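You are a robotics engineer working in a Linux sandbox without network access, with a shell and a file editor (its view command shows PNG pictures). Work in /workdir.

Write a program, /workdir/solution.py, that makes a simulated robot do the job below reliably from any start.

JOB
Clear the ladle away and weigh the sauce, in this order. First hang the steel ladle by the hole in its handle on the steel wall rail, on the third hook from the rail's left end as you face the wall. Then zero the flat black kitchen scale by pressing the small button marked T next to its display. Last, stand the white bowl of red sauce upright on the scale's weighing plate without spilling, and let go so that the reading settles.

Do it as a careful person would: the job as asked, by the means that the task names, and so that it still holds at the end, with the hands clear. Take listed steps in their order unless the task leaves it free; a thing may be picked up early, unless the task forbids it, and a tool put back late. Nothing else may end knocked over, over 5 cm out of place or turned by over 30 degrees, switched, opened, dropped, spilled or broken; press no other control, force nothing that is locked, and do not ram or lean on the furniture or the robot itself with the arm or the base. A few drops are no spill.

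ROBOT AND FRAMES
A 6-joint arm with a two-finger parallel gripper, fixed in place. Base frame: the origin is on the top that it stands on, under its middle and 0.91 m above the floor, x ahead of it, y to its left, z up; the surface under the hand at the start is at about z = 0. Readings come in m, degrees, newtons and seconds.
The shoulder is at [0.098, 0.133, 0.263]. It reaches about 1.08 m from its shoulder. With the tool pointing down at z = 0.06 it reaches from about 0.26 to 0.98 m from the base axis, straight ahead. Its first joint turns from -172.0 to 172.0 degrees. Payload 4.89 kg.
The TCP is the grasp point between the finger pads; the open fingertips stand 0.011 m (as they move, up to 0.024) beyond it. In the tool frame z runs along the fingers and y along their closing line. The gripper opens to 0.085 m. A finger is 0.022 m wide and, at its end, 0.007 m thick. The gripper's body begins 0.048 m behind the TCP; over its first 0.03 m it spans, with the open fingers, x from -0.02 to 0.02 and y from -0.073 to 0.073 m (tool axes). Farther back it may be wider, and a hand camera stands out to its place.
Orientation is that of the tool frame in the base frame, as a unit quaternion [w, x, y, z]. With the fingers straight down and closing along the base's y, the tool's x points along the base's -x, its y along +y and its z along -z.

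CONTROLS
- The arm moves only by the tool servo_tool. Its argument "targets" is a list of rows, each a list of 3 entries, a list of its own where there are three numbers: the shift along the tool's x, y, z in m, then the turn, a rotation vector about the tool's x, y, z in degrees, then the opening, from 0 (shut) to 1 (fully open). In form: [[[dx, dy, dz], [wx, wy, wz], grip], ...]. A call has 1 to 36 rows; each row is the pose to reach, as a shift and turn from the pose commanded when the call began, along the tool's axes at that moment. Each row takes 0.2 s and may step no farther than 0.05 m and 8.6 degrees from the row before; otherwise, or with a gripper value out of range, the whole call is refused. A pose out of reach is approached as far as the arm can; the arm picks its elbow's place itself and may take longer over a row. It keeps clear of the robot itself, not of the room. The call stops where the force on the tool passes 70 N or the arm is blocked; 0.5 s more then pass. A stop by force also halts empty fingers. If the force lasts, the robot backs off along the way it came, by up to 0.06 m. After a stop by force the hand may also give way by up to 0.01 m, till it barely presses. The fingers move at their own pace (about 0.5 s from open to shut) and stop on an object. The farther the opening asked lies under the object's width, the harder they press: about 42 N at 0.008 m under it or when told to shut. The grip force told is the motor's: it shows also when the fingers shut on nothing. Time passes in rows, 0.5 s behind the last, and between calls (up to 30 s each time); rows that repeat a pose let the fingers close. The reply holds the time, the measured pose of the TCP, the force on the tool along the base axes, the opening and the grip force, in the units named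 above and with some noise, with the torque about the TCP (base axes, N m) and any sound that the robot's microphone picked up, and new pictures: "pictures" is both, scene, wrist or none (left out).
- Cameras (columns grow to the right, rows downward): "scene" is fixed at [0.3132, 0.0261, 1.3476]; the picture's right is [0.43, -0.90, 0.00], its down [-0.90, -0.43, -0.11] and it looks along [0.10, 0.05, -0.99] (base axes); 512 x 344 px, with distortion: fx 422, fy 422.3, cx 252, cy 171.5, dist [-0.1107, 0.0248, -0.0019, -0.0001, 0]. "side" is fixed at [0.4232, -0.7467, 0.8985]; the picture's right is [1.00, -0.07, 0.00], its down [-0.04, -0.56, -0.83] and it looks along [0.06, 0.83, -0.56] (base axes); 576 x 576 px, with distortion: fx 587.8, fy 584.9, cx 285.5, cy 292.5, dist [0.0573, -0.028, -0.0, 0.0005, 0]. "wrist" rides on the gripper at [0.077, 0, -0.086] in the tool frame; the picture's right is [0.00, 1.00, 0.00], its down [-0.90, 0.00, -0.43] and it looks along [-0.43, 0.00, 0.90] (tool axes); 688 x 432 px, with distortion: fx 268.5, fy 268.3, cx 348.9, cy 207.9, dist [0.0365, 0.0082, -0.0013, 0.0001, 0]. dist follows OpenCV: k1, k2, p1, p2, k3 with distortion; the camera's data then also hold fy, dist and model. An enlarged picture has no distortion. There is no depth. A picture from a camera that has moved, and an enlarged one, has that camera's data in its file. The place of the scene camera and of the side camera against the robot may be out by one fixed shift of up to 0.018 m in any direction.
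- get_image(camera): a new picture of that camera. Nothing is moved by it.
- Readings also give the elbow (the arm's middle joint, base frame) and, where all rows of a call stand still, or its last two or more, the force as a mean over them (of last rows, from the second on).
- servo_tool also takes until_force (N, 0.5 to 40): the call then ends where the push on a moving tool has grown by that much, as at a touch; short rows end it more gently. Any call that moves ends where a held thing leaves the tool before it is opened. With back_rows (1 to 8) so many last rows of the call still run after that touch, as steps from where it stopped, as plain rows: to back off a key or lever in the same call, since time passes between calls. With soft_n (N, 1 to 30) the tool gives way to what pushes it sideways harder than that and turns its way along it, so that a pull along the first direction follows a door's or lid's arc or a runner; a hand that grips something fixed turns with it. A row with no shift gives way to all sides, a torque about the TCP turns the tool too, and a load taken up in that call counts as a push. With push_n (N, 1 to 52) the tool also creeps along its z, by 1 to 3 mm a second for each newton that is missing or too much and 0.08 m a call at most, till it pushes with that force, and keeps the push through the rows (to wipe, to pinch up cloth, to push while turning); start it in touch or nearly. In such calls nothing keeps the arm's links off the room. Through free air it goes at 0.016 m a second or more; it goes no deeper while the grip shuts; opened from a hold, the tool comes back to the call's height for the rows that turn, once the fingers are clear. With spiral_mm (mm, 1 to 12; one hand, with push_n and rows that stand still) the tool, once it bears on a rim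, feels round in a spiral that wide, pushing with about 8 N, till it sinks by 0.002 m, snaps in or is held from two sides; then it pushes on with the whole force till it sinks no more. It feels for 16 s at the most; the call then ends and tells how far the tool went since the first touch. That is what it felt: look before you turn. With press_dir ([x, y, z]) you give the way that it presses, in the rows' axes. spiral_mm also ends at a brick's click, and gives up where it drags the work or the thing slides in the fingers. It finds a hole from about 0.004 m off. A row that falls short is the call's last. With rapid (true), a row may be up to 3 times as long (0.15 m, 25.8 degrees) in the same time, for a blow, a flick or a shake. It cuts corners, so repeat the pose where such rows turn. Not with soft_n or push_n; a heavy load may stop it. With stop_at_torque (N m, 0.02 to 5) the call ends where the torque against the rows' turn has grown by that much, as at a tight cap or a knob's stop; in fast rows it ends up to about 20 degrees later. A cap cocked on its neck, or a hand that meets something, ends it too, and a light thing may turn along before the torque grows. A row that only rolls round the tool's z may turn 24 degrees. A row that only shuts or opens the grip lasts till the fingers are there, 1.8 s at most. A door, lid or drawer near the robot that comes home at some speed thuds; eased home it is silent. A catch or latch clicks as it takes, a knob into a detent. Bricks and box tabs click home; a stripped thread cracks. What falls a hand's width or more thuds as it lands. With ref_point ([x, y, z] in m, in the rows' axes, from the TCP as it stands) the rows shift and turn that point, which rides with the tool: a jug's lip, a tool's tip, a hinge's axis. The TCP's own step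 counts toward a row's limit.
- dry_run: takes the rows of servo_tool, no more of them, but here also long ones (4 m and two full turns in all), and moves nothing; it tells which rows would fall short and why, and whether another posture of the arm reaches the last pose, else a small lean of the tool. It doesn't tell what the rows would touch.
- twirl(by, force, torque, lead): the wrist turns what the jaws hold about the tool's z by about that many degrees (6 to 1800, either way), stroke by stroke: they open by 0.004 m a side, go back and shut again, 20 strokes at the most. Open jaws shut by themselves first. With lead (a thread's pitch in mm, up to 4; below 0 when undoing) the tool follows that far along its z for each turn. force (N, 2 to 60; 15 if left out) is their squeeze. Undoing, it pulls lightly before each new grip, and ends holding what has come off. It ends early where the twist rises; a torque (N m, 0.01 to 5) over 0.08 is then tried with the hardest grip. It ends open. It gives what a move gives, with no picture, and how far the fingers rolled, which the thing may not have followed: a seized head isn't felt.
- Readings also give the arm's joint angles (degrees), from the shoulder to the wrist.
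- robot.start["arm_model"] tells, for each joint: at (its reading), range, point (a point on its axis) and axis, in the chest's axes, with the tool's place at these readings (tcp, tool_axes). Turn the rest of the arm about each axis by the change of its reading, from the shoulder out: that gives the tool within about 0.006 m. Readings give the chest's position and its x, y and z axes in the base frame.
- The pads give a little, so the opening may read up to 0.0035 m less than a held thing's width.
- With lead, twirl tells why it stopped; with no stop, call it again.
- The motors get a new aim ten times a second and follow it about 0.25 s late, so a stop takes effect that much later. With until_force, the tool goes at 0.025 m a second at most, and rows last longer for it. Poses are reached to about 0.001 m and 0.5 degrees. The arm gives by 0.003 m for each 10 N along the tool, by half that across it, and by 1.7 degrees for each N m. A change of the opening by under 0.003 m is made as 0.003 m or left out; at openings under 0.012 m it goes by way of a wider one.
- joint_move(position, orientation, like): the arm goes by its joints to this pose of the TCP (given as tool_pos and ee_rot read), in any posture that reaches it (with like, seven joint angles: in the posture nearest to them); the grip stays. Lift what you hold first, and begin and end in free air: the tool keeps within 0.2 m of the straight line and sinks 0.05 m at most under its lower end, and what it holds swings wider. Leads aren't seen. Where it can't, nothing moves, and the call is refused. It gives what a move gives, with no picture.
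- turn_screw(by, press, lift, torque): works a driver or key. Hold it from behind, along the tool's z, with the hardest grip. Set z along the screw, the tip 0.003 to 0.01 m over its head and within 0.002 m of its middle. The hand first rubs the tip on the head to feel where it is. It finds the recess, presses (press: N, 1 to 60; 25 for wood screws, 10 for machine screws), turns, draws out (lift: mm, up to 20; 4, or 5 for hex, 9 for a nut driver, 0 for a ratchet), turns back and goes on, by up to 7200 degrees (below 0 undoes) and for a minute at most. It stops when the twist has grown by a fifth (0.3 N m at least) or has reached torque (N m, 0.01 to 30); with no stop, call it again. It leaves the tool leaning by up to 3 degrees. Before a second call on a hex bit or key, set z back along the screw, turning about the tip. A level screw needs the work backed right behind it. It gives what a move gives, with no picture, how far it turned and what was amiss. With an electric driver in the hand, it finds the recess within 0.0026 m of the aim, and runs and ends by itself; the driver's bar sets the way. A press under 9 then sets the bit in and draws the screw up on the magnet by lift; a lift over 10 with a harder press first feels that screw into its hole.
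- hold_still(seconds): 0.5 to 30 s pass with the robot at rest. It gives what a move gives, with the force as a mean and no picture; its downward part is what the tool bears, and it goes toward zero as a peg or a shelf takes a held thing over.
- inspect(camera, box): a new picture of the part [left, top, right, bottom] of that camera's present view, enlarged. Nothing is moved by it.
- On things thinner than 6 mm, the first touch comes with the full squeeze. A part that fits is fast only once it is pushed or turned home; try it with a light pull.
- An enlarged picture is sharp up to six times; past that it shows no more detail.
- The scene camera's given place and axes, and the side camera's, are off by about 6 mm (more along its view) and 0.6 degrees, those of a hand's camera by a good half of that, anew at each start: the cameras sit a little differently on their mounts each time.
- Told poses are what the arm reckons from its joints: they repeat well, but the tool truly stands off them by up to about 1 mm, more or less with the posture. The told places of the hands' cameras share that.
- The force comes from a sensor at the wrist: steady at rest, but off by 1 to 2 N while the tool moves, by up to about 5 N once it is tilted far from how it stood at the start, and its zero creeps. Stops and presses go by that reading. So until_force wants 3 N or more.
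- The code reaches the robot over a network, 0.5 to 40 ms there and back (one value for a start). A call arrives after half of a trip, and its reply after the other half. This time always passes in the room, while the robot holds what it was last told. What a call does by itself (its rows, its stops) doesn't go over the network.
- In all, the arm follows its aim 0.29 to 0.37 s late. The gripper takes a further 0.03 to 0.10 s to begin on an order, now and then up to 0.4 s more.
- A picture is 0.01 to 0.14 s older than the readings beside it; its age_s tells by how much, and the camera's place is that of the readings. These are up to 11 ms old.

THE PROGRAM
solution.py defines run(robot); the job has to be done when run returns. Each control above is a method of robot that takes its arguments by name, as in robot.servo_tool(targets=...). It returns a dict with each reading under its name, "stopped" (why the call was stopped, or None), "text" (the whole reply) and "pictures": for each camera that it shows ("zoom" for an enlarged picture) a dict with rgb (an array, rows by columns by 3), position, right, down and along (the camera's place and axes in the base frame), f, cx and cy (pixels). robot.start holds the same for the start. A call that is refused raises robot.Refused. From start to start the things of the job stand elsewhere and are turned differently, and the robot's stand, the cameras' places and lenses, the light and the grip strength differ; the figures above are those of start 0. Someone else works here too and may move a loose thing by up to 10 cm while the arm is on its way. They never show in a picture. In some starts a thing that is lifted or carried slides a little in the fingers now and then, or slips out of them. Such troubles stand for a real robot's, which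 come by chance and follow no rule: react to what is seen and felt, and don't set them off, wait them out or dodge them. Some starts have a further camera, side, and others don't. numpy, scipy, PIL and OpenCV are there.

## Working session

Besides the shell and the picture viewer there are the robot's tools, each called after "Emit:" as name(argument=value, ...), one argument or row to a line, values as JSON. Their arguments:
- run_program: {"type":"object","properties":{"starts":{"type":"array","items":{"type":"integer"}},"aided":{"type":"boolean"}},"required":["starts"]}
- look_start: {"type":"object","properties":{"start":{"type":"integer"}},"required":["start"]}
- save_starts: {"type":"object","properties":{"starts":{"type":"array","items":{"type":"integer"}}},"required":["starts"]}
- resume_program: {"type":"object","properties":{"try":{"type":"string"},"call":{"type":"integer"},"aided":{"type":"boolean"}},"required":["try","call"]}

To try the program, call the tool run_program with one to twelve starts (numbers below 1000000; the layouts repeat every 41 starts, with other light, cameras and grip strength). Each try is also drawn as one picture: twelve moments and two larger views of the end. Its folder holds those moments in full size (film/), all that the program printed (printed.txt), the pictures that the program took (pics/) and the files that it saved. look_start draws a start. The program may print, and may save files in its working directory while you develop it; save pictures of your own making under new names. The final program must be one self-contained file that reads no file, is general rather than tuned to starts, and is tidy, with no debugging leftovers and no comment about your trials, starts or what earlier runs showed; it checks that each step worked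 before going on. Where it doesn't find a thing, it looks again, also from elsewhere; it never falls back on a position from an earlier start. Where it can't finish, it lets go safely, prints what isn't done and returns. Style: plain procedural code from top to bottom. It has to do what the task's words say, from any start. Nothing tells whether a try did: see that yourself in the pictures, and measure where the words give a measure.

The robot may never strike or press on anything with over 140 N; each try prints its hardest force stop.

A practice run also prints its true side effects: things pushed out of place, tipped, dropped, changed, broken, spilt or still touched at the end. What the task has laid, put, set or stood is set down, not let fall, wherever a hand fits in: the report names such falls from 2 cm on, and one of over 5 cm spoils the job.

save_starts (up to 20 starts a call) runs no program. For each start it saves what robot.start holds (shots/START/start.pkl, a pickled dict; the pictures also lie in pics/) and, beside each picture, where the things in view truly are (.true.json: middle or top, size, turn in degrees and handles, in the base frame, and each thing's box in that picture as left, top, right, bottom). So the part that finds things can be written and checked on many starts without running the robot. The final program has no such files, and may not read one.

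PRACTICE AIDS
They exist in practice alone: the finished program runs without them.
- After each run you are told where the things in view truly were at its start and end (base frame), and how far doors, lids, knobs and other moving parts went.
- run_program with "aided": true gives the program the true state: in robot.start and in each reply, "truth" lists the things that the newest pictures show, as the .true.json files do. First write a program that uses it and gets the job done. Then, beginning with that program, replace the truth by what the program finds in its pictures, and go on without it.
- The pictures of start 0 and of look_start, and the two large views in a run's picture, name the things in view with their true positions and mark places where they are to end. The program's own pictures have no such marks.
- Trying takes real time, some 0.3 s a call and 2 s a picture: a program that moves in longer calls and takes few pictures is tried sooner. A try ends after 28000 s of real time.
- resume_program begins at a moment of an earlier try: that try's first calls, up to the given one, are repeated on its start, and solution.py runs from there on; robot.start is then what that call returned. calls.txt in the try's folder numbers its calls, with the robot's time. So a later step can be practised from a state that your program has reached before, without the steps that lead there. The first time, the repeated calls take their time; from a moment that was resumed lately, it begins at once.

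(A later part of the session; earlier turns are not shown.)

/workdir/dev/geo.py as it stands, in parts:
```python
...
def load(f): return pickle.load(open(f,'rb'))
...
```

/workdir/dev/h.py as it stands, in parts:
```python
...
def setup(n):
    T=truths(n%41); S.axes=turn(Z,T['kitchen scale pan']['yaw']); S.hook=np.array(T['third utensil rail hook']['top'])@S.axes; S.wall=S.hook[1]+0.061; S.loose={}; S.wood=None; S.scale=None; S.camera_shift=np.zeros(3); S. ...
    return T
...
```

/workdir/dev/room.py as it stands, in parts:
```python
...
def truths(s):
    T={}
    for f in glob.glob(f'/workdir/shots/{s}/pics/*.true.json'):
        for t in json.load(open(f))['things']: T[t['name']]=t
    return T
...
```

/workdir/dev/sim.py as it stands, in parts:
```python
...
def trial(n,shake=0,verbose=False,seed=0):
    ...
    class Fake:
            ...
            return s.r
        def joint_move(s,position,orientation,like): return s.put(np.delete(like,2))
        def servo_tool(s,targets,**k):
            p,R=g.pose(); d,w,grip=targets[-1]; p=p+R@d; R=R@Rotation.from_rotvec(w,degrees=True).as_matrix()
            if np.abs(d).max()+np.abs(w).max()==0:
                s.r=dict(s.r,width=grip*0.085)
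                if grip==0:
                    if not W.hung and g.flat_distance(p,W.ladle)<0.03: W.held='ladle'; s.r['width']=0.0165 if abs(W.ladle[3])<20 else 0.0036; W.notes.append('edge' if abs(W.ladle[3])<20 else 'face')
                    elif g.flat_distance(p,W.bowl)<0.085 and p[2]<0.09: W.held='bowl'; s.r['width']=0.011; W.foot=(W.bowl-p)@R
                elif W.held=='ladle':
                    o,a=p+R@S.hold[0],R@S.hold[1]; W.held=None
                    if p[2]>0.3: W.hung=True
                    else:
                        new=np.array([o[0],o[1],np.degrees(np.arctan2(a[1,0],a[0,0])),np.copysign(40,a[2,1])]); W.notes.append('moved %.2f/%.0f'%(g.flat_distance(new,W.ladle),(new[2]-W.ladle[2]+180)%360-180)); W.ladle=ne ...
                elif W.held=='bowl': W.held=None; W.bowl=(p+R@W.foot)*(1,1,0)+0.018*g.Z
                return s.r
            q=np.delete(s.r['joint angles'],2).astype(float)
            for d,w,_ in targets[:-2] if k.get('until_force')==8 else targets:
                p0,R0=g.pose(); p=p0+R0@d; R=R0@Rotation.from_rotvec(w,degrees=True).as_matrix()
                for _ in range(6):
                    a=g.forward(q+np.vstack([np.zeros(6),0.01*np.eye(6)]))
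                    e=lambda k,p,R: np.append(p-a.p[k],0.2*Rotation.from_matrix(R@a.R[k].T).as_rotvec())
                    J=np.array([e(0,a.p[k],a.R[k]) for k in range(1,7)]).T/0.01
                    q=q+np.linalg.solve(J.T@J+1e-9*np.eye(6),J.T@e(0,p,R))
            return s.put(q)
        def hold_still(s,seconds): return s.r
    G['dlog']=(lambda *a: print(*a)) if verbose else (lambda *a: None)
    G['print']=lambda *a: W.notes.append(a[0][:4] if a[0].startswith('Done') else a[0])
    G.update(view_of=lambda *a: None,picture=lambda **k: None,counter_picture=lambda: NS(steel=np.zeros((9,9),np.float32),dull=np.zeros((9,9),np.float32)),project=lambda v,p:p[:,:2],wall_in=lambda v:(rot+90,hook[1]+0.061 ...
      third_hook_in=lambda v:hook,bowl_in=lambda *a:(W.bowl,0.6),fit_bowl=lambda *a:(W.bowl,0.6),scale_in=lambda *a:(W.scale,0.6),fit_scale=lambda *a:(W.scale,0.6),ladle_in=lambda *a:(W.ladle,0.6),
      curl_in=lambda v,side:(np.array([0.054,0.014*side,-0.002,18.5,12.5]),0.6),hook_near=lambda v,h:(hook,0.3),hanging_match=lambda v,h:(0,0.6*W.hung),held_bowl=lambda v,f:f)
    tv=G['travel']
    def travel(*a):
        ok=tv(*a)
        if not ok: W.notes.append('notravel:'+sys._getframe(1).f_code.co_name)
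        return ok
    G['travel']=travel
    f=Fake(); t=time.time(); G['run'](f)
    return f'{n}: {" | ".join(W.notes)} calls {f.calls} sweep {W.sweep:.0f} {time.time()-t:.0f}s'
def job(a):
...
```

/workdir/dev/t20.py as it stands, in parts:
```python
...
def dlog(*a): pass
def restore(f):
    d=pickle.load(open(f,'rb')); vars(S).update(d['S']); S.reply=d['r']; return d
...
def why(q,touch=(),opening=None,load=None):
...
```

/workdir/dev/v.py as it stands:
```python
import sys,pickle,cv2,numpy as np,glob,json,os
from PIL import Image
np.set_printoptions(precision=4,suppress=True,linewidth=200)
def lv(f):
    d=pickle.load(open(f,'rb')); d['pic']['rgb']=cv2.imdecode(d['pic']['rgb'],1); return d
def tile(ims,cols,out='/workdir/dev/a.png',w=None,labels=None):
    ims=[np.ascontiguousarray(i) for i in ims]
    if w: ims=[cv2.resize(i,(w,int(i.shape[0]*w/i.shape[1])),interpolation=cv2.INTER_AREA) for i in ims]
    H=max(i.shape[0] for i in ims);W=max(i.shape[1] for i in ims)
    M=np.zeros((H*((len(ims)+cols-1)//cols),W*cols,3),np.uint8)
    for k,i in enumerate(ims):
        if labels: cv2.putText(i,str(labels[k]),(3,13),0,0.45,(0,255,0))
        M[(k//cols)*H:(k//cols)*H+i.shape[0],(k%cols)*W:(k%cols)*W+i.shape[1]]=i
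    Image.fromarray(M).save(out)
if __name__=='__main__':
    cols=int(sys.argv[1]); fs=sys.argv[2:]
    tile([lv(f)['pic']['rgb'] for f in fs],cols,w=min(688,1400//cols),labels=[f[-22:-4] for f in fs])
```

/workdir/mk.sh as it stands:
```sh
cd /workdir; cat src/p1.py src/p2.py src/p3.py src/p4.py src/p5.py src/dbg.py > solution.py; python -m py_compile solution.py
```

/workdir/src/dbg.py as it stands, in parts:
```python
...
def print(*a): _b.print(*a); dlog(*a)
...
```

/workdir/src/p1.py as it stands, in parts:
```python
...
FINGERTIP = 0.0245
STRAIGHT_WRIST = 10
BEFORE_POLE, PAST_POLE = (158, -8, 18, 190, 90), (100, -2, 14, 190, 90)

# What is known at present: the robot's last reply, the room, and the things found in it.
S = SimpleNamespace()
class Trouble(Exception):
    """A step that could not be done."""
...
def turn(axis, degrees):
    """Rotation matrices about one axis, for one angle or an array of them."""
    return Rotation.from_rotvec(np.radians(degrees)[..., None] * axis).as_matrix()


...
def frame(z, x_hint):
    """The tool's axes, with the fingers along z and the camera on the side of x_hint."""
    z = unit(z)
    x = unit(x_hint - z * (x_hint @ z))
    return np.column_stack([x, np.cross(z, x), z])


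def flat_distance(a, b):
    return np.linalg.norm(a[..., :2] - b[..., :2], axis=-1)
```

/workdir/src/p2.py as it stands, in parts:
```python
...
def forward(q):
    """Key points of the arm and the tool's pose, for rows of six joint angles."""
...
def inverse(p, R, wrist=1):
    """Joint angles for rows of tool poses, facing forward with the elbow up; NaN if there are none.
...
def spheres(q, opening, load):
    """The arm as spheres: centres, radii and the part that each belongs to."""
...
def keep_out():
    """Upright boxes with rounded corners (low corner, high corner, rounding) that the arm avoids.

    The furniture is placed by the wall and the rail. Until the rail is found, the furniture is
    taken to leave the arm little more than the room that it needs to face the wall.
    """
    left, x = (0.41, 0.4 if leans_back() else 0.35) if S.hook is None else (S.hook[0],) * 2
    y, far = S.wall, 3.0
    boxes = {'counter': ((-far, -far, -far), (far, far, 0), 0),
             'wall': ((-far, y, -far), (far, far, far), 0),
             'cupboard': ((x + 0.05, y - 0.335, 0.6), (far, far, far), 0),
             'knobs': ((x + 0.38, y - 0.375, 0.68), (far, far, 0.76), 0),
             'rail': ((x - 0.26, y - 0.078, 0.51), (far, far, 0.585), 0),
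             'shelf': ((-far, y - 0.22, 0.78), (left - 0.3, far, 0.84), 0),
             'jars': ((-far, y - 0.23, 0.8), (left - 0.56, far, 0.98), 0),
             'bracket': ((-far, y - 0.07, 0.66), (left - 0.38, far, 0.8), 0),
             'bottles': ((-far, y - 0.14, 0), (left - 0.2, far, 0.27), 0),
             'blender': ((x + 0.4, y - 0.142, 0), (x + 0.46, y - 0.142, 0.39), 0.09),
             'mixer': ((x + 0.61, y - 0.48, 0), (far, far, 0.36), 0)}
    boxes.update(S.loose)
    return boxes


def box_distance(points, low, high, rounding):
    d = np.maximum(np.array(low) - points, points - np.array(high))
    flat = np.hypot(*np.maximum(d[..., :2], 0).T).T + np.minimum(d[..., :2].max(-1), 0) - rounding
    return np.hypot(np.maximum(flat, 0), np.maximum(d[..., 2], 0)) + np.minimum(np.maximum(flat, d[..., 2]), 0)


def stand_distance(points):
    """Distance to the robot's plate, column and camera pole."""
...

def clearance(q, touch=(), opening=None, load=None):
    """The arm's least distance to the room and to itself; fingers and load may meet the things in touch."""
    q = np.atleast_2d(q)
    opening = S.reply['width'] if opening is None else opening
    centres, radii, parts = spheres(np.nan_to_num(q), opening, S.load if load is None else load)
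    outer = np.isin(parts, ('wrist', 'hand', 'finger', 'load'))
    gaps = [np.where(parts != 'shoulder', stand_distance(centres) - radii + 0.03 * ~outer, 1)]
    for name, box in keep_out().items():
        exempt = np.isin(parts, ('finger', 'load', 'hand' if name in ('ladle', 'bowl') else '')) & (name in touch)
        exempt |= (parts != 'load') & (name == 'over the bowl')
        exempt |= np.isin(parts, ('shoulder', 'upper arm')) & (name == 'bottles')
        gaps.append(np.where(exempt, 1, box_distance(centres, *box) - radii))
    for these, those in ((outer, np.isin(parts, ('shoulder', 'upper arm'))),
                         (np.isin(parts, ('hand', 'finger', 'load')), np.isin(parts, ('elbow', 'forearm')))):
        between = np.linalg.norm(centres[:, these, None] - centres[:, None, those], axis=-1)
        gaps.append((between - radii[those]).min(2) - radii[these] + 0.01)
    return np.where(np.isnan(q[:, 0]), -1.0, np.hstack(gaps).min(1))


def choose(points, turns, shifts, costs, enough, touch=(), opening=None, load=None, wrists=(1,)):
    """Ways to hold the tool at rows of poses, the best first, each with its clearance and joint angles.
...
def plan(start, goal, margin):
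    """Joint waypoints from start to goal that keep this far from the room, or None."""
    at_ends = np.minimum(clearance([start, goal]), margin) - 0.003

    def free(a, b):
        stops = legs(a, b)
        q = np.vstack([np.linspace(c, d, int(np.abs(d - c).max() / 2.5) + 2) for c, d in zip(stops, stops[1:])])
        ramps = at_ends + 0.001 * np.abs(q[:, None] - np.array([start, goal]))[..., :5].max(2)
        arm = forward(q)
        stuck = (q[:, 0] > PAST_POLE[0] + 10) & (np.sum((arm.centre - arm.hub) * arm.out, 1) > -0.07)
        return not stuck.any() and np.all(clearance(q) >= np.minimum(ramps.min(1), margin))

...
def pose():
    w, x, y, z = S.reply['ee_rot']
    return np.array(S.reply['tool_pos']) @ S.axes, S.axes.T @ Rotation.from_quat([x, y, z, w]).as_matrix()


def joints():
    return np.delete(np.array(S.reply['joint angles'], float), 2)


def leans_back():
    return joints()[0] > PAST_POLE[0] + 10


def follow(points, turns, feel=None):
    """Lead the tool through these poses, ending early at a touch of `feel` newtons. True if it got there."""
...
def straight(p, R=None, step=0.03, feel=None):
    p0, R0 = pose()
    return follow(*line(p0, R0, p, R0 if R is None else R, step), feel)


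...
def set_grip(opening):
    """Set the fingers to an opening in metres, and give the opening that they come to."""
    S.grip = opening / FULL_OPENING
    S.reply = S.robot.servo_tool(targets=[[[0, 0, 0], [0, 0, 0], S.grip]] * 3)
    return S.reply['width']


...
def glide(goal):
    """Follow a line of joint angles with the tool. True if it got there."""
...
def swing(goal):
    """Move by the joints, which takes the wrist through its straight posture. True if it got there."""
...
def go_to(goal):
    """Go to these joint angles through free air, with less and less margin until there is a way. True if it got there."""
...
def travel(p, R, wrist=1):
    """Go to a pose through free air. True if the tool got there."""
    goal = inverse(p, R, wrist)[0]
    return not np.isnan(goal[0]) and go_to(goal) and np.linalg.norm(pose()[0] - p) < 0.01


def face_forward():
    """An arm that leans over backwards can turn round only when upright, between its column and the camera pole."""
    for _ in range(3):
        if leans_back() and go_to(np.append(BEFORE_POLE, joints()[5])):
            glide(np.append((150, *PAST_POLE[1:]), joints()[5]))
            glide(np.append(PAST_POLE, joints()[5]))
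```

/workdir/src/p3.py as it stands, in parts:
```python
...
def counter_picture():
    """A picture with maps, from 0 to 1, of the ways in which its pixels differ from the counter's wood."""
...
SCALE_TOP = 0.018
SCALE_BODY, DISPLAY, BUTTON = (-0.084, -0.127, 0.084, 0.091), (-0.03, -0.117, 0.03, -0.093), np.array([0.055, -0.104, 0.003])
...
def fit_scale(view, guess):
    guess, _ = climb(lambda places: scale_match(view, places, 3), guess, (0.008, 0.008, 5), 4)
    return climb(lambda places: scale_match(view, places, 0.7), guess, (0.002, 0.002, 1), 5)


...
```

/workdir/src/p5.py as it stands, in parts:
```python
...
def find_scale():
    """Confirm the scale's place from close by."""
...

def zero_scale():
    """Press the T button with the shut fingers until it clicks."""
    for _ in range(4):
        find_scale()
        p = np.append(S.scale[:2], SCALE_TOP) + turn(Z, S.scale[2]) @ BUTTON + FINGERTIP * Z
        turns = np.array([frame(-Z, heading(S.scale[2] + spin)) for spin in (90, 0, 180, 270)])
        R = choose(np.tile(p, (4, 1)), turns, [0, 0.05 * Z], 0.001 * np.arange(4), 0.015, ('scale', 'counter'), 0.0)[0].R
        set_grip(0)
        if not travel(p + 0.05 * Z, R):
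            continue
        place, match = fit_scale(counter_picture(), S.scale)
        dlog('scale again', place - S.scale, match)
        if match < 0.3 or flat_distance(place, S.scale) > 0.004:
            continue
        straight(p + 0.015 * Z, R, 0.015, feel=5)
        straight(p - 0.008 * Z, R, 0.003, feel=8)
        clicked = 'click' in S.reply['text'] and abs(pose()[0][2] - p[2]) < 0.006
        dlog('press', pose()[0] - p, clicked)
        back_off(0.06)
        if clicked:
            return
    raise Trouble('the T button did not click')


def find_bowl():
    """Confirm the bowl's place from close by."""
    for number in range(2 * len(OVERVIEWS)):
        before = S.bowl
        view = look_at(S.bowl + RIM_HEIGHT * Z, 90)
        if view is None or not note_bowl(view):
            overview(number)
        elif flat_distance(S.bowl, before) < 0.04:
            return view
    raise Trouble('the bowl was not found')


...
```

View /workdir/runs/025_start27/film.png

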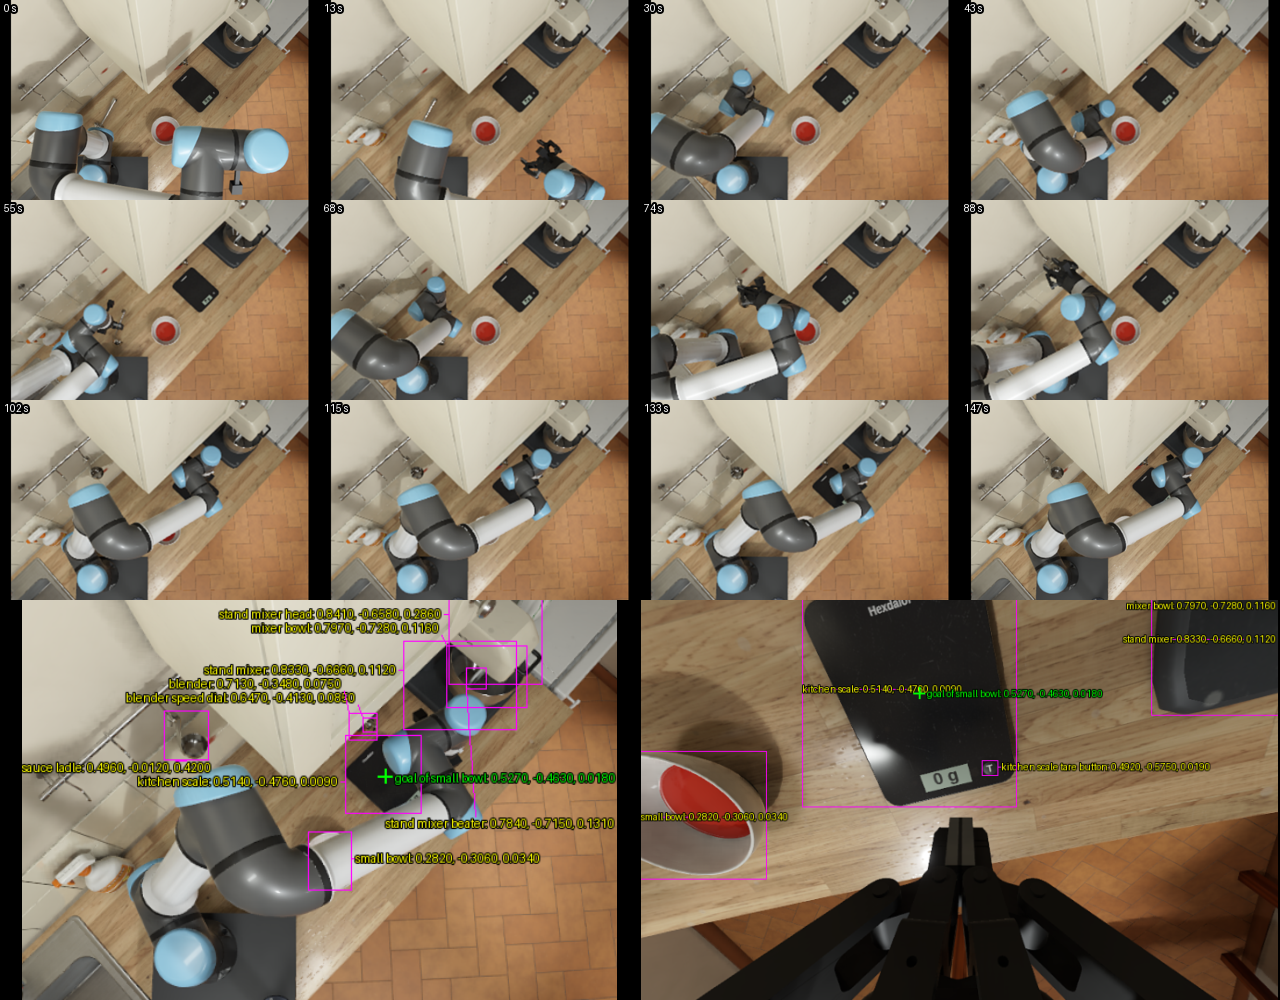

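```bash
cd /workdir/dev; ls ../runs/025_start33/film | head -30; python - <<'E'
from v import *
fs=sorted(glob.glob('../runs/025_start33/film/*'))
ims=[np.array(Image.open(f).convert('RGB')) for f in fs[1:4]]+[np.array(Image.open(glob.glob('../shots/33/pics/*scene.png')[0]).convert('RGB'))]
side=[f for n in (33,27,32,38,0) for f in glob.glob(f'../shots/{n}/pics/*side.png')][:2]; print(side)
ims+=[np.array(Image.open(f).convert('RGB')) for f in side]
tile(ims,3,w=460)
E
```

```text
00_0s.png
01_17s.png
02_43s.png
03_86s.png
04_103s.png
05_116s.png
06_131s.png
07_150s.png
08_169s.png
09_206s.png
10_229s.png
11_253s.png
['../shots/33/pics/000_side.png', '../shots/27/pics/000_side.png']
```

View /workdir/dev/a.png

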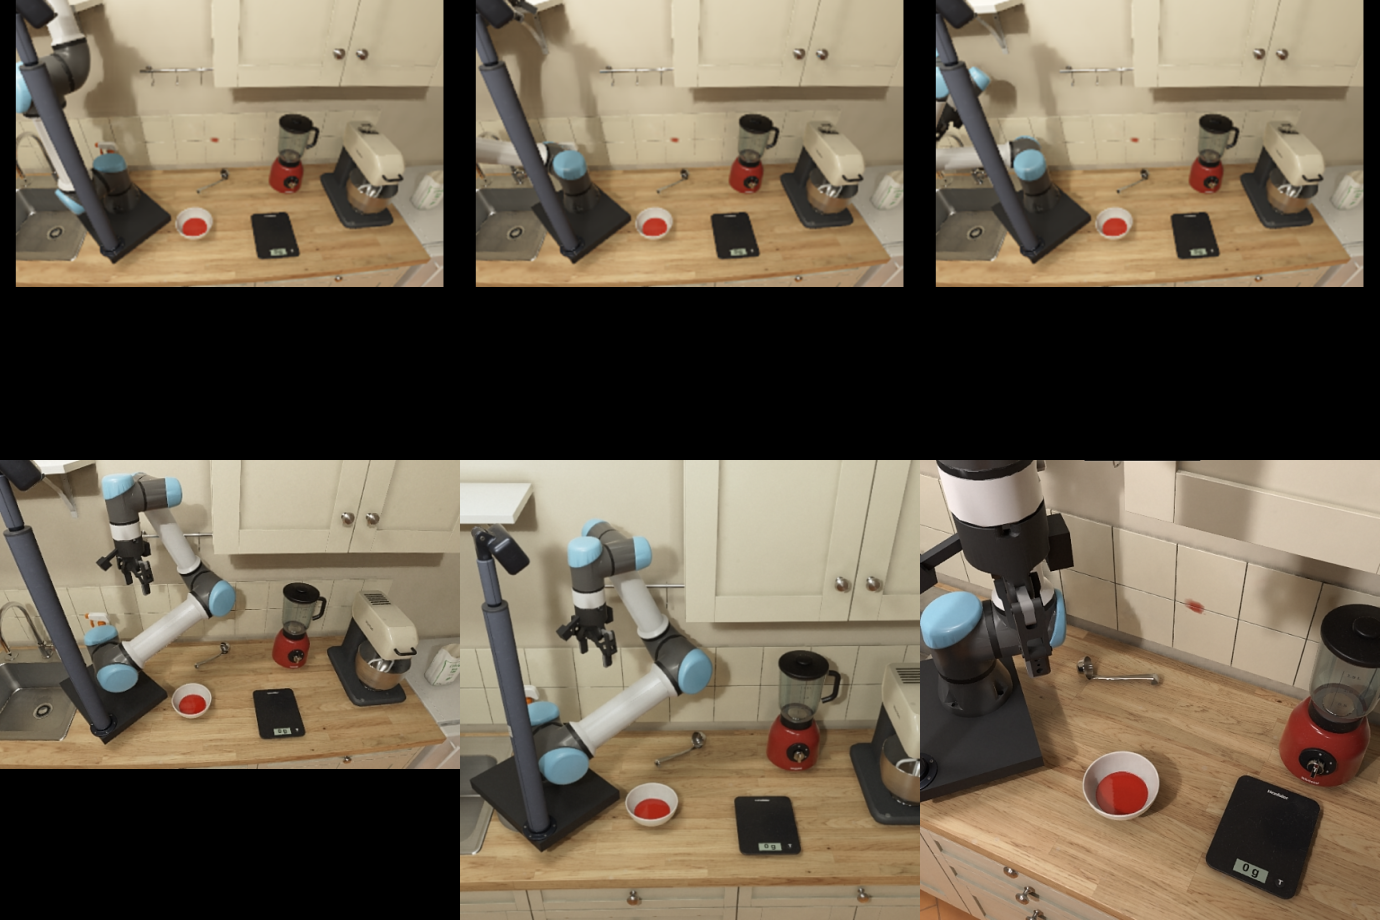

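```bash
cd /workdir; python - <<'E'
s=open('src/p2.py').read()
s=s.replace("""'shelf': ((-far, y - 0.22, 0.78), (left - 0.3, far, 0.84), 0),""","""'shelf': ((-far, y - 0.24, 0.78), (left - 0.3, far, 0.84), 0),""")
s=s.replace("""             'blender':""","""             'tap': ((-far, y - 0.32, 0), (left - 0.66, far, 0.42), 0),
             'blender':""")
open('src/p2.py','w').write(s)
E
cd dev; cat > t29.py <<'E'
from t20 import *
import h
d=restore('/workdir/runs/025_start33/v01.pkl'); S.load=[]; S.reply['width']=0.085; S.reply['joint angles']=[100,0,0,0,0,0,0]
for q1 in range(100,-131,-20):
    q=np.array([q1,-2,14,190,90,165.]); print(q1,why(q))
goal=inverse(np.array([0.34, S.wall - 0.27, 0.485]), frame(Y + 0.08 * Z, Z))[0]; print(goal,why(goal))
f=lambda p: None if p is None else np.round(p).astype(int).tolist()
for q1 in (100,-60,-100,-100,-100,-120,-120):
    t=time.time(); print(q1,f(plan(np.array([q1,-2,14,190,90,165.]),goal,0.025)),'%.0fs'%(time.time()-t))
E
python t29.py; python - <<'E'
from room import truths
import numpy as np,glob,json
for f in glob.glob('/workdir/shots/*/pics/*.true.json'):
    n=int(f.split('/')[3]); T=truths(n%41)
    for t in json.load(open(f)) if isinstance(json.load(open(f)),list) else []:
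        if 'tap' in t['name'] or 'shelf' in t['name']: print(n,t)
E
grep -ho "tap[a-z ]* middle \[[^]]*\]" /workdir/runs/*/printed.txt | sort | uniq | head
```

```text
100 0.013 shelf/forearm
80 0.009 shelf/forearm
60 0.006 shelf/forearm
40 0.006 shelf/forearm
20 0.007 shelf/forearm
0 0.011 shelf/forearm
-20 0.016 shelf/forearm
-40 0.013 bracket/elbow
-60 0.021 bracket/elbow
-80 0.026 shelf/forearm
-100 0.026 shelf/forearm
-120 0.026 shelf/forearm
[-101.6846   -3.7331  111.8441   12.6111   56.3067   -3.0576] 0.027 shelf/elbow
100 None 4s
-60 [[-92, 4, 16, 214, 92, 115], [-91, 7, 49, 154, 111, 102], [-102, -4, 112, 13, 56, -3]] 2s
-100 [[-100, -2, 36, 140, 85, 132], [-84, 23, 12, 109, 64, 123], [-102, -4, 112, 13, 56, -3]] 0s
-100 [[-93, -5, 32, 105, 93, 114], [-100, 32, 24, 107, 89, 85], [-102, -4, 112, 13, 56, -3]] 1s
-100 [[-84, 11, 67, 86, 77, 71], [-102, -4, 112, 13, 56, -3]] 0s
-120 [[-95, -1, 11, 202, 91, 157], [-95, 18, 55, 184, 91, 135], [-102, -4, 112, 13, 56, -3]] 1s
-120 [[-94, 4, 28, 87, 82, 83], [-96, 15, 74, 87, 46, 87], [-102, -4, 112, 13, 56, -3]] 1s
```

```bash
cd /workdir/dev; cat > t29.py <<'E'
from t20 import *
import h
d=restore('/workdir/runs/025_start33/v01.pkl'); S.load=[]; S.reply['width']=0.085; S.reply['joint angles']=[100,0,0,0,0,0,0]
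f=lambda p: None if p is None else np.round(p).astype(int).tolist()
for m in (0.025,0.025,0.025,0.015,0.015,0.015):
    t=time.time(); print(m,f(plan(np.array([100,-2,14,190,90,165.]),np.array([-100,-2,14,190,90,165.]),m)),'%.0fs'%(time.time()-t))
for q2 in (-2,-4,-6,-8):
  for q3 in (10,14):
    print(q2,q3,[why(np.array([q1,q2,q3,190,90,165.]))[:12] for q1 in range(120,-101,-40)])
E
python t29.py
```

```text
0.025 None 4s
0.025 None 5s
0.025 None 5s
0.015 None 5s
0.015 None 5s
0.015 None 5s
-2 10 ['-0.022 stand', '0.018 shelf/', '0.016 shelf/', '0.018 shelf/', '0.013 bracke', '0.023 shelf/']
-2 14 ['-0.022 stand', '0.009 shelf/', '0.006 shelf/', '0.011 shelf/', '0.013 bracke', '0.026 shelf/']
-4 10 ['-0.032 stand', '0.034 shelf/', '0.036 shelf/', '0.027 shelf/', '0.015 bracke', '0.013 shelf/']
-4 14 ['-0.032 stand', '0.025 shelf/', '0.026 shelf/', '0.025 shelf/', '0.015 bracke', '0.016 shelf/']
-6 10 ['-0.039 stand', '0.048 stand/', '0.051 stand/', '0.028 shelf/', '0.016 bracke', '0.003 shelf/']
-6 14 ['-0.039 stand', '0.042 shelf/', '0.046 shelf/', '0.028 shelf/', '0.016 bracke', '0.007 shelf/']
-8 10 ['-0.043 stand', '0.033 stand/', '0.051 stand/', '0.030 shelf/', '0.017 jars/w', '-0.008 shelf']
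-8 14 ['-0.043 stand', '0.033 stand/', '0.051 stand/', '0.030 shelf/', '0.018 bracke', '-0.003 shelf']
```

```bash
cd /workdir; python - <<'E'
s=open('src/p1.py').read()
s=s.replace("BEFORE_POLE, PAST_POLE = (158, -8, 18, 190, 90), (100, -2, 14, 190, 90)\n","""# Past this angle of the first joint the arm leans over backwards; it can come round only upright, by these steps.
LEANING_BACK = 110
UPRIGHT_TURN = [(158, -8, 18), (150, -2, 14), (100, -2, 14), (70, -5, 14), (-20, -5, 14), (-100, 0, 14)]
""")
open('src/p1.py','w').write(s)
s=open('src/p2.py').read()
s=s.replace("q[:, 0] > PAST_POLE[0] + 10","q[:, 0] > LEANING_BACK")
s=s.replace('''def leans_back():
    return joints()[0] > PAST_POLE[0] + 10


''','')
s=s.replace("0.4 if leans_back() else 0.35","0.4 if joints()[0] > LEANING_BACK else 0.35")
a=s.index('def face_forward')
s=s[:a]+'''def face_forward():
    """Bring an arm that leans over backwards round, between its column and the camera pole."""
    steps = [np.array([*angles, 190, 90, joints()[5]]) for angles in UPRIGHT_TURN]
    if joints()[0] > LEANING_BACK and go_to(steps[0]):
        for q in steps[1:]:
            if joints()[0] > LEANING_BACK or clearance(np.linspace(joints(), q, 40)).min() > 0.005:
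                glide(q)
'''
s=s.replace("""    return not np.isnan(goal[0]) and go_to(goal) and""","""    return clearance(goal)[0] > -0.003 and go_to(goal) and""")
open('src/p2.py','w').write(s)

s=open('src/p5.py').read()
a=s.index('def zero_scale'); b=s.index('def find_bowl')
s=s[:a]+'''def pressing_way():
    """The best way to stand the shut fingers on the T button: upright, or else tilted onto an edge of their tips."""
    tilts = np.array([(0, 0)] + [np.multiply(tilt, way) for tilt in (10, 20, 30) for way in ((1, 0), (-1, 0), (0, 1), (0, -1))])
    spins, tilts = np.repeat(np.arange(-180, 180, 30), len(tilts)), np.tile(tilts, (12, 1))
    turns = turn(Z, S.scale[2] + spins) @ frame(-Z, Y) @ turn(X, tilts[:, 0]) @ turn(Y, tilts[:, 1])
    edges = np.column_stack([-0.01 * np.sign(tilts[:, 1]), 0.006 * np.sign(tilts[:, 0]), np.full(len(tilts), FINGERTIP)])
    button = np.append(S.scale[:2], SCALE_TOP) + turn(Z, S.scale[2]) @ BUTTON
    costs = 0.0003 * np.abs(tilts).sum(1) + 0.00001 * np.abs(spins)
    return choose(button - np.einsum('nij,nj->ni', turns, edges), turns, [0, 0.05 * Z], costs, 0.018,
                  ('scale', 'counter'), 0.0, wrists=(1, -1))[0]


def zero_scale():
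    """Press the T button with the shut fingers until it clicks."""
    for _ in range(5):
        find_scale()
        way = pressing_way()
        p, R = way.p, way.R
        dlog('press room', way.room, way.wrist, way.row % 13)
        set_grip(0)
        if way.room < 0 or not travel(p + 0.05 * Z, R, way.wrist):
            continue
        place, match = fit_scale(counter_picture(), S.scale)
        dlog('scale again', place - S.scale, match)
        if match < 0.3 or flat_distance(place, S.scale) > 0.004:
            continue
        straight(p + 0.015 * Z, R, 0.015, feel=5)
        straight(p - 0.008 * Z, R, 0.003, feel=8)
        clicked = 'click' in S.reply['text'] and abs(pose()[0][2] - p[2]) < 0.006
        dlog('press', pose()[0] - p, clicked)
        straight(p + 0.05 * Z, R, 0.015)
        if clicked:
            return
    raise Trouble('the T button did not click')


'''+s[b:]
open('src/p5.py','w').write(s)

s=open('dev/sim.py').read()
s=s.replace("""                    q=q+np.linalg.solve(J.T@J+1e-9*np.eye(6),J.T@e(0,p,R))
""","""                    q=q+np.linalg.solve(J.T@J+1e-9*np.eye(6),J.T@e(0,p,R))
                s.check(q)
""")
s=s.replace("""        def joint_move(""","""        def check(s,q):
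            if 85<q[0]<152 and q[2]<20: return
            keep=S.hook; S.hook=hook; c,r,parts=g.spheres(q,s.r['width'],[]); m=parts!='finger'
            res=[((g.stand_distance(c)-r+0.03*~np.isin(parts,('wrist','hand')))[0],'stand',m&(parts!='shoulder'))]+[((g.box_distance(c,*b)-r)[0],k,m&~(np.isin(parts,('shoulder','upper arm'))&(k=='bottles'))) for k,b in g.keep_out().items() if k not in ('over the bowl','ladle')]
            S.hook=keep
            for d,k,mm in res:
                d=np.where(mm,d,1)
                if d.min()<W.low and not (k in('bowl','counter','scale') and parts[d.argmin()]=='hand' and d.min()>-0.01):
                    f=sys._getframe(); names=[]
                    while f: names.append(f.f_code.co_name); f=f.f_back
                    W.low=d.min(); W.where=k+'/'+parts[d.argmin()]+' '+'<'.join([n for n in names if n not in('check','servo_tool','follow','glide','<genexpr>','go_to','travel','straight')][:2])
        def joint_move(""")
s=s.replace("calls {f.calls} sweep {W.sweep:.0f}","low {W.low*1000:.0f} {W.where} calls {f.calls}")
s=s.replace("G['dlog']=(lambda *a: print(*a)) if verbose else (lambda *a: None)","G['dlog']=(lambda *a: print(*a)) if verbose else (lambda *a: W.notes.append('press %.0f/%d/%d'%(a[1]*1000,a[2],a[3])) if a[0]=='press room' and (a[2]<0 or a[3]) else None)")
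open('dev/sim.py','w').write(s)
E
cd dev; OMP_NUM_THREADS=1 timeout 580 python sim.py 0 2>&1 | sed 's/edge | moved [^|]* | face | //' | cut -c1-140 | head -50
```

```text
0: press 38/1/5 | Done low -20 cupboard/wrist find_hook<run calls 41 5s
1: Done low -207 counter/elbow lay_ladle_down<hang_ladle calls 58 14s
2: press 17/1/1 | Done low 16 bracket/elbow find_hook<run calls 45 7s
3: press 31/1/5 | Done low 5 cupboard/wrist bring_to_hook<hang_ladle calls 41 7s
4: press 20/1/5 | Done low 5 cupboard/wrist bring_to_hook<hang_ladle calls 39 5s
5: Done low 17 rail/hand bring_to_hook<hang_ladle calls 37 5s
6: press 21/1/5 | Done low 5 cupboard/wrist bring_to_hook<hang_ladle calls 35 5s
7: Done low 16 cupboard/elbow set_bowl_down<carry_bowl calls 43 7s
8: Done low -1 bracket/elbow find_hook<run calls 39 5s
9: Done low -7 cupboard/hand find_hook<run calls 38 5s
10: press 38/1/5 | Done low 5 cupboard/wrist bring_to_hook<hang_ladle calls 40 6s
11: press 25/1/7 | Done low 17 rail/hand bring_to_hook<hang_ladle calls 35 4s
12: Done low 5 cupboard/wrist bring_to_hook<hang_ladle calls 42 5s
13: Done low 5 cupboard/wrist bring_to_hook<hang_ladle calls 37 5s
14: press 38/-1/6 | Done low 17 rail/hand bring_to_hook<hang_ladle calls 45 6s
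15: Done low 17 rail/hand bring_to_hook<hang_ladle calls 45 7s
16: Done low 5 cupboard/wrist bring_to_hook<hang_ladle calls 32 4s
17: Done low 16 cupboard/elbow set_bowl_down<carry_bowl calls 36 5s
18: Done low 17 rail/hand bring_to_hook<hang_ladle calls 38 5s
19: press 19/1/5 | Done low 17 rail/hand bring_to_hook<hang_ladle calls 42 7s
20: press 23/1/7 | Done low 17 rail/hand bring_to_hook<hang_ladle calls 36 5s
21: press 44/-1/2 | Done low 5 cupboard/wrist bring_to_hook<hang_ladle calls 40 5s
22: Done low -3 cupboard/hand find_hook<run calls 42 6s
23: Done low 5 cupboard/wrist bring_to_hook<hang_ladle calls 43 6s
24: press 38/1/5 | Done low 17 rail/hand bring_to_hook<hang_ladle calls 37 5s
25: press 44/-1/2 | Done low 12 cupboard/elbow set_bowl_down<carry_bowl calls 49 8s
26: press 24/-1/6 | Done low 3 bracket/elbow bring_to_hook<hang_ladle calls 45 9s
27: press 17/1/5 | Done low 5 cupboard/wrist bring_to_hook<hang_ladle calls 41 8s
28: press 17/1/1 | Done low 3 bracket/elbow bring_to_hook<hang_ladle calls 42 6s
29: Done low 5 cupboard/wrist bring_to_hook<hang_ladle calls 38 5s
30: Done low 5 cupboard/wrist bring_to_hook<hang_ladle calls 37 6s
31: press 44/-1/2 | Done low -3 cupboard/hand find_hook<run calls 43 6s
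32: Done low 17 rail/hand bring_to_hook<hang_ladle calls 36 5s
33: press 25/1/5 | Done low 8 shelf/forearm face_forward<find_hook calls 54 13s
34: press 19/1/3 | Done low 13 cupboard/hand find_hook<run calls 42 7s
35: press 22/1/5 | Done low 17 rail/hand bring_to_hook<hang_ladle calls 35 6s
36: Done low -11 bracket/elbow find_hook<run calls 45 7s
37: Done low 17 rail/hand bring_to_hook<hang_ladle calls 41 6s
38: press 15/1/5 | Done low 5 cupboard/wrist bring_to_hook<hang_ladle calls 38 6s
39: press 19/1/5 | Done low 17 rail/hand bring_to_hook<hang_ladle calls 41 7s
40: press 26/1/5 | Done low 17 rail/hand bring_to_hook<hang_ladle calls 47 7s
```

```bash
cd /workdir; python - <<'E'
s=open('src/p2.py').read()
s=s.replace('''def clearance(q, touch=(), opening=None, load=None):
    """The arm's least distance to the room and to itself; fingers and load may meet the things in touch."""
''','''def distances(q, touch=(), opening=None, load=None):
    """How far each of the arm's spheres is from each thing and from the arm; fingers and load may meet those in touch."""
''')
s=s.replace('''    return np.where(np.isnan(q[:, 0]), -1.0, np.hstack(gaps).min(1))
''','''    return np.where(np.isnan(q[:, :1]), -1.0, np.hstack(gaps))


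def clearance(q, touch=(), opening=None, load=None):
    return distances(q, touch, opening, load).min(1)
''')
s=s.replace("at_ends = np.minimum(clearance([start, goal]), margin) - 0.003","at_ends = np.minimum(distances([start, goal]), margin) - 0.003")
s=s.replace("""        ramps = at_ends + 0.001 * np.abs(q[:, None] - np.array([start, goal]))[..., :5].max(2)
""","""        ramps = at_ends + 0.001 * np.abs(q[:, None] - np.array([start, goal]))[..., :5].max(2, keepdims=True)
""")
s=s.replace("np.all(clearance(q) >= np.minimum(ramps.min(1), margin))","np.all(distances(q) >= np.minimum(ramps.min(1), margin))")
open('src/p2.py','w').write(s)
E
cd dev; OMP_NUM_THREADS=1 timeout 580 python sim.py 0 2>&1 | sed 's/edge | moved [^|]* | face | //; s/press [^|]*| //' | grep -v "Done low \(17 rail/hand\|5 cupboard/wrist\) bring" | cut -c1-140 | head -50; V=2 python sim.py 0 1 | head -32 | cut -c1-100
```

```text
1: edge | moved 0.00/0 | notravel:look_at | notravel:look_at | face | Done low -207 counter/elbow lay_ladle_down<hang_ladle calls 59 84s
2: Done low 14 bracket/elbow find_hook<run calls 45 6s
7: Done low 16 cupboard/elbow set_bowl_down<carry_bowl calls 43 8s
9: Done low 5 cupboard/hand find_hook<run calls 40 24s
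17: Done low 16 cupboard/elbow set_bowl_down<carry_bowl calls 36 6s
22: Done low 11 bracket/elbow find_hook<run calls 44 18s
25: Done low 12 cupboard/elbow set_bowl_down<carry_bowl calls 49 8s
26: Done low 3 bracket/elbow bring_to_hook<hang_ladle calls 47 11s
28: Done low 3 bracket/elbow bring_to_hook<hang_ladle calls 43 7s
31: Done low -11 cupboard/hand find_hook<run calls 43 7s
33: Done low 8 shelf/forearm face_forward<find_hook calls 54 15s
34: Done low 12 cupboard/hand find_hook<run calls 42 7s
36: Done low 16 cupboard/elbow set_bowl_down<carry_bowl calls 48 9s
1: edge | moved 0.00/0 | notravel:look_at | notravel:look_at | face | Done low -207 counter/elbow la
    [0.219 0.043 1.006] [ 12. -15.  23.  58. 121.  83.]
    [ 0.282 -0.071  0.78 ] [-196.  -11.  -26.  -41.  122.  -93.]
    [ 0.424 -0.04   0.543] [-201.  -15.  -95.  -72.  162. -142.]
    [0.34  0.08  0.485] [ -54.  100. -117. -113.   55.   -3.]
    [ 0.5   -0.26   0.385] [-57.  93. -79. -24.  68.  26.]
    [ 0.69  -0.213  0.636] [-37.  60. -42.  28.  71.  73.]
    [ 0.661 -0.041  0.184] [-22. 116. -92.   8.  78.  86.]
    [0.573 0.066 0.183] [  -8.  122. -117.    6.   90.  106.]
ladle [   0.578    0.119 -114.       0.   ] 0.6
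grip room False 0.046983183390737024 1 0
    [ 0.655 -0.492  0.228] [-47. 107. -70.  43.  98.  95.]
    [0.578 0.119 0.087] [  -2.  136. -118.   18.   90.  112.]
    [0.578 0.119 0.027] [  -2.  145. -119.   26.   90.  112.]
    [0.572 0.121 0.038] [   5.  161. -132.   56.  104.  116.]
    [0.572 0.121 0.033] [   5.  162. -132.   57.  104.  116.]
    [0.541 0.136 0.094] [   8.  153. -137.   42.  105.  118.]
    [0.619 0.133 0.179] [   9.  128. -114.   26.  112.  113.]
    [ 0.649 -0.157  0.128] [-16. 125. -94.  20. 121. 106.]
    [ 0.657 -0.422  0.249] [-45.  90. -40.  26.  91. 108.]
    [0.553 0.085 0.176] [  -6.  124. -120.    4.   90.   78.]
ladle [   0.578    0.119 -114.      40.   ] 0.6
grip room True 0.01901100449638407 1 0
    [ 0.785 -0.327  0.153] [-30.  99. -41.  44. 102. 143.]
    [ 0.69  -0.68   0.641] [-49.  72. -25. 107. 117. 128.]
    [ 0.528 -0.115  0.188] [-22. 116. -93. -13. 106.  99.]
    [0.466 0.084 0.122] [   0.  129. -116.  -13.  103.   99.]
    [0.589 0.142 0.086] [   8.  132. -106.   15.  107.  124.]
    [0.581 0.123 0.029] [   7.  140. -109.   20.  107.  122.]
    [0.581 0.123 0.079] [   7.  134. -108.   15.  107.  122.]
curl [ 0.054  0.014 -0.002 18.5   12.5  ] 0.6 [ 0.214 -0.124 -0.452]
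    [0.581 0.123 0.129] [   7.  127. -107.   10.  107.  122.]
```

```bash
cd /workdir; python - <<'E'
s=open('src/p1.py').read()
s=s.replace("UPRIGHT_TURN = [(158, -8, 18), (150, -2, 14), (100, -2, 14), (70, -5, 14), (-20, -5, 14), (-100, 0, 14)]",
"""UPRIGHT_TURN = [(158, -8, 18, 190), (150, -2, 14, 190), (100, -2, 14, 190), (70, -5, 14, 190), (25, -5, 14, 190),
                (-20, -5, 14, 190), (-60, -2, 14, 190), (-100, 0, 14, 190), (-100, 2, 18, 150)]""")
open('src/p1.py','w').write(s)
s=open('src/p2.py').read()
s=s.replace("""        arm = forward(q)
        stuck = (q[:, 0] > LEANING_BACK) & (np.sum((arm.centre - arm.hub) * arm.out, 1) > -0.07)
        return not stuck.any() and np.all(""","""        arm = forward(q)
        over_the_base = np.sum((arm.centre - arm.hub) * arm.out, 1) * np.sign(LEANING_BACK - start[0]) < 0.06
        return not over_the_base.any() and np.all(""")
s=s.replace("np.array([*angles, 190, 90, joints()[5]])","np.array([*angles, 90, joints()[5]])")
s=s.replace("""            if joints()[0] > LEANING_BACK or clearance(np.linspace(joints(), q, 40)).min() > 0.005:
                glide(q)
""","""            if joints()[0] > LEANING_BACK:
                glide(q)
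            elif clearance(np.linspace(joints(), q, 20)).min() > 0.005:
                swing(q)
""")
open('src/p2.py','w').write(s)
E
cd dev; cat > t29.py <<'E'
from t20 import *
from room import load
for n in range(41):
    T=setup(n); s=load(f'/workdir/shots/{n}/start.pkl'); S.reply=s; w=why(joints()); S.hook=None; w2=why(joints())
    if float(w2.split()[0])<0.01: print(n,w,'|',w2)
E
python t29.py;  OMP_NUM_THREADS=1 timeout 580 python sim.py 0 2>&1 | sed 's/edge | moved [^|]* | face | //; s/press [^|]*| //' | grep -v "Done low \(17 rail/hand\|5 cupboard/wrist\) bring" | cut -c1-140 | head -50
```

```text
0 -0.006 cupboard/hand | -0.056 cupboard/hand
2 0.008 bracket/elbow | -0.001 bracket/elbow
3 0.022 cupboard/hand | -0.028 cupboard/hand
8 0.022 cupboard/hand | -0.028 cupboard/hand
9 -0.009 cupboard/hand | -0.042 cupboard/wrist
11 0.017 cupboard/hand | -0.033 cupboard/hand
13 0.017 bracket/elbow | 0.003 cupboard/hand
17 0.039 cupboard/wrist | -0.005 cupboard/hand
18 0.009 cupboard/hand | -0.016 cupboard/wrist
20 0.036 cupboard/hand | -0.014 cupboard/hand
22 -0.006 cupboard/hand | -0.034 cupboard/wrist
26 0.002 cupboard/hand | 0.002 cupboard/hand
29 0.006 bracket/elbow | 0.000 cupboard/hand
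31 -0.014 cupboard/hand | -0.014 cupboard/hand
33 0.007 rail/forearm | 0.007 rail/forearm
34 0.008 cupboard/hand | 0.008 cupboard/hand
35 0.017 cupboard/hand | -0.033 cupboard/hand
36 0.003 cupboard/hand | -0.047 cupboard/hand
37 0.005 rail/finger | 0.005 rail/finger
38 0.026 shelf/wrist | -0.027 shelf/wrist
2: Done low 14 bracket/elbow find_hook<run calls 45 8s
7: Done low 16 cupboard/elbow set_bowl_down<carry_bowl calls 43 7s
9: Done low 5 cupboard/hand find_hook<run calls 40 21s
17: Done low 16 cupboard/elbow set_bowl_down<carry_bowl calls 36 6s
22: Done low 11 bracket/elbow find_hook<run calls 44 15s
25: Done low 12 cupboard/elbow set_bowl_down<carry_bowl calls 49 8s
26: Done low 3 bracket/elbow bring_to_hook<hang_ladle calls 47 11s
28: Done low 3 bracket/elbow bring_to_hook<hang_ladle calls 43 7s
31: Done low -11 cupboard/hand find_hook<run calls 43 7s
33: Done low 8 shelf/forearm face_forward<find_hook calls 58 14s
34: Done low 12 cupboard/hand find_hook<run calls 42 7s
36: Done low 16 cupboard/elbow set_bowl_down<carry_bowl calls 48 9s
```

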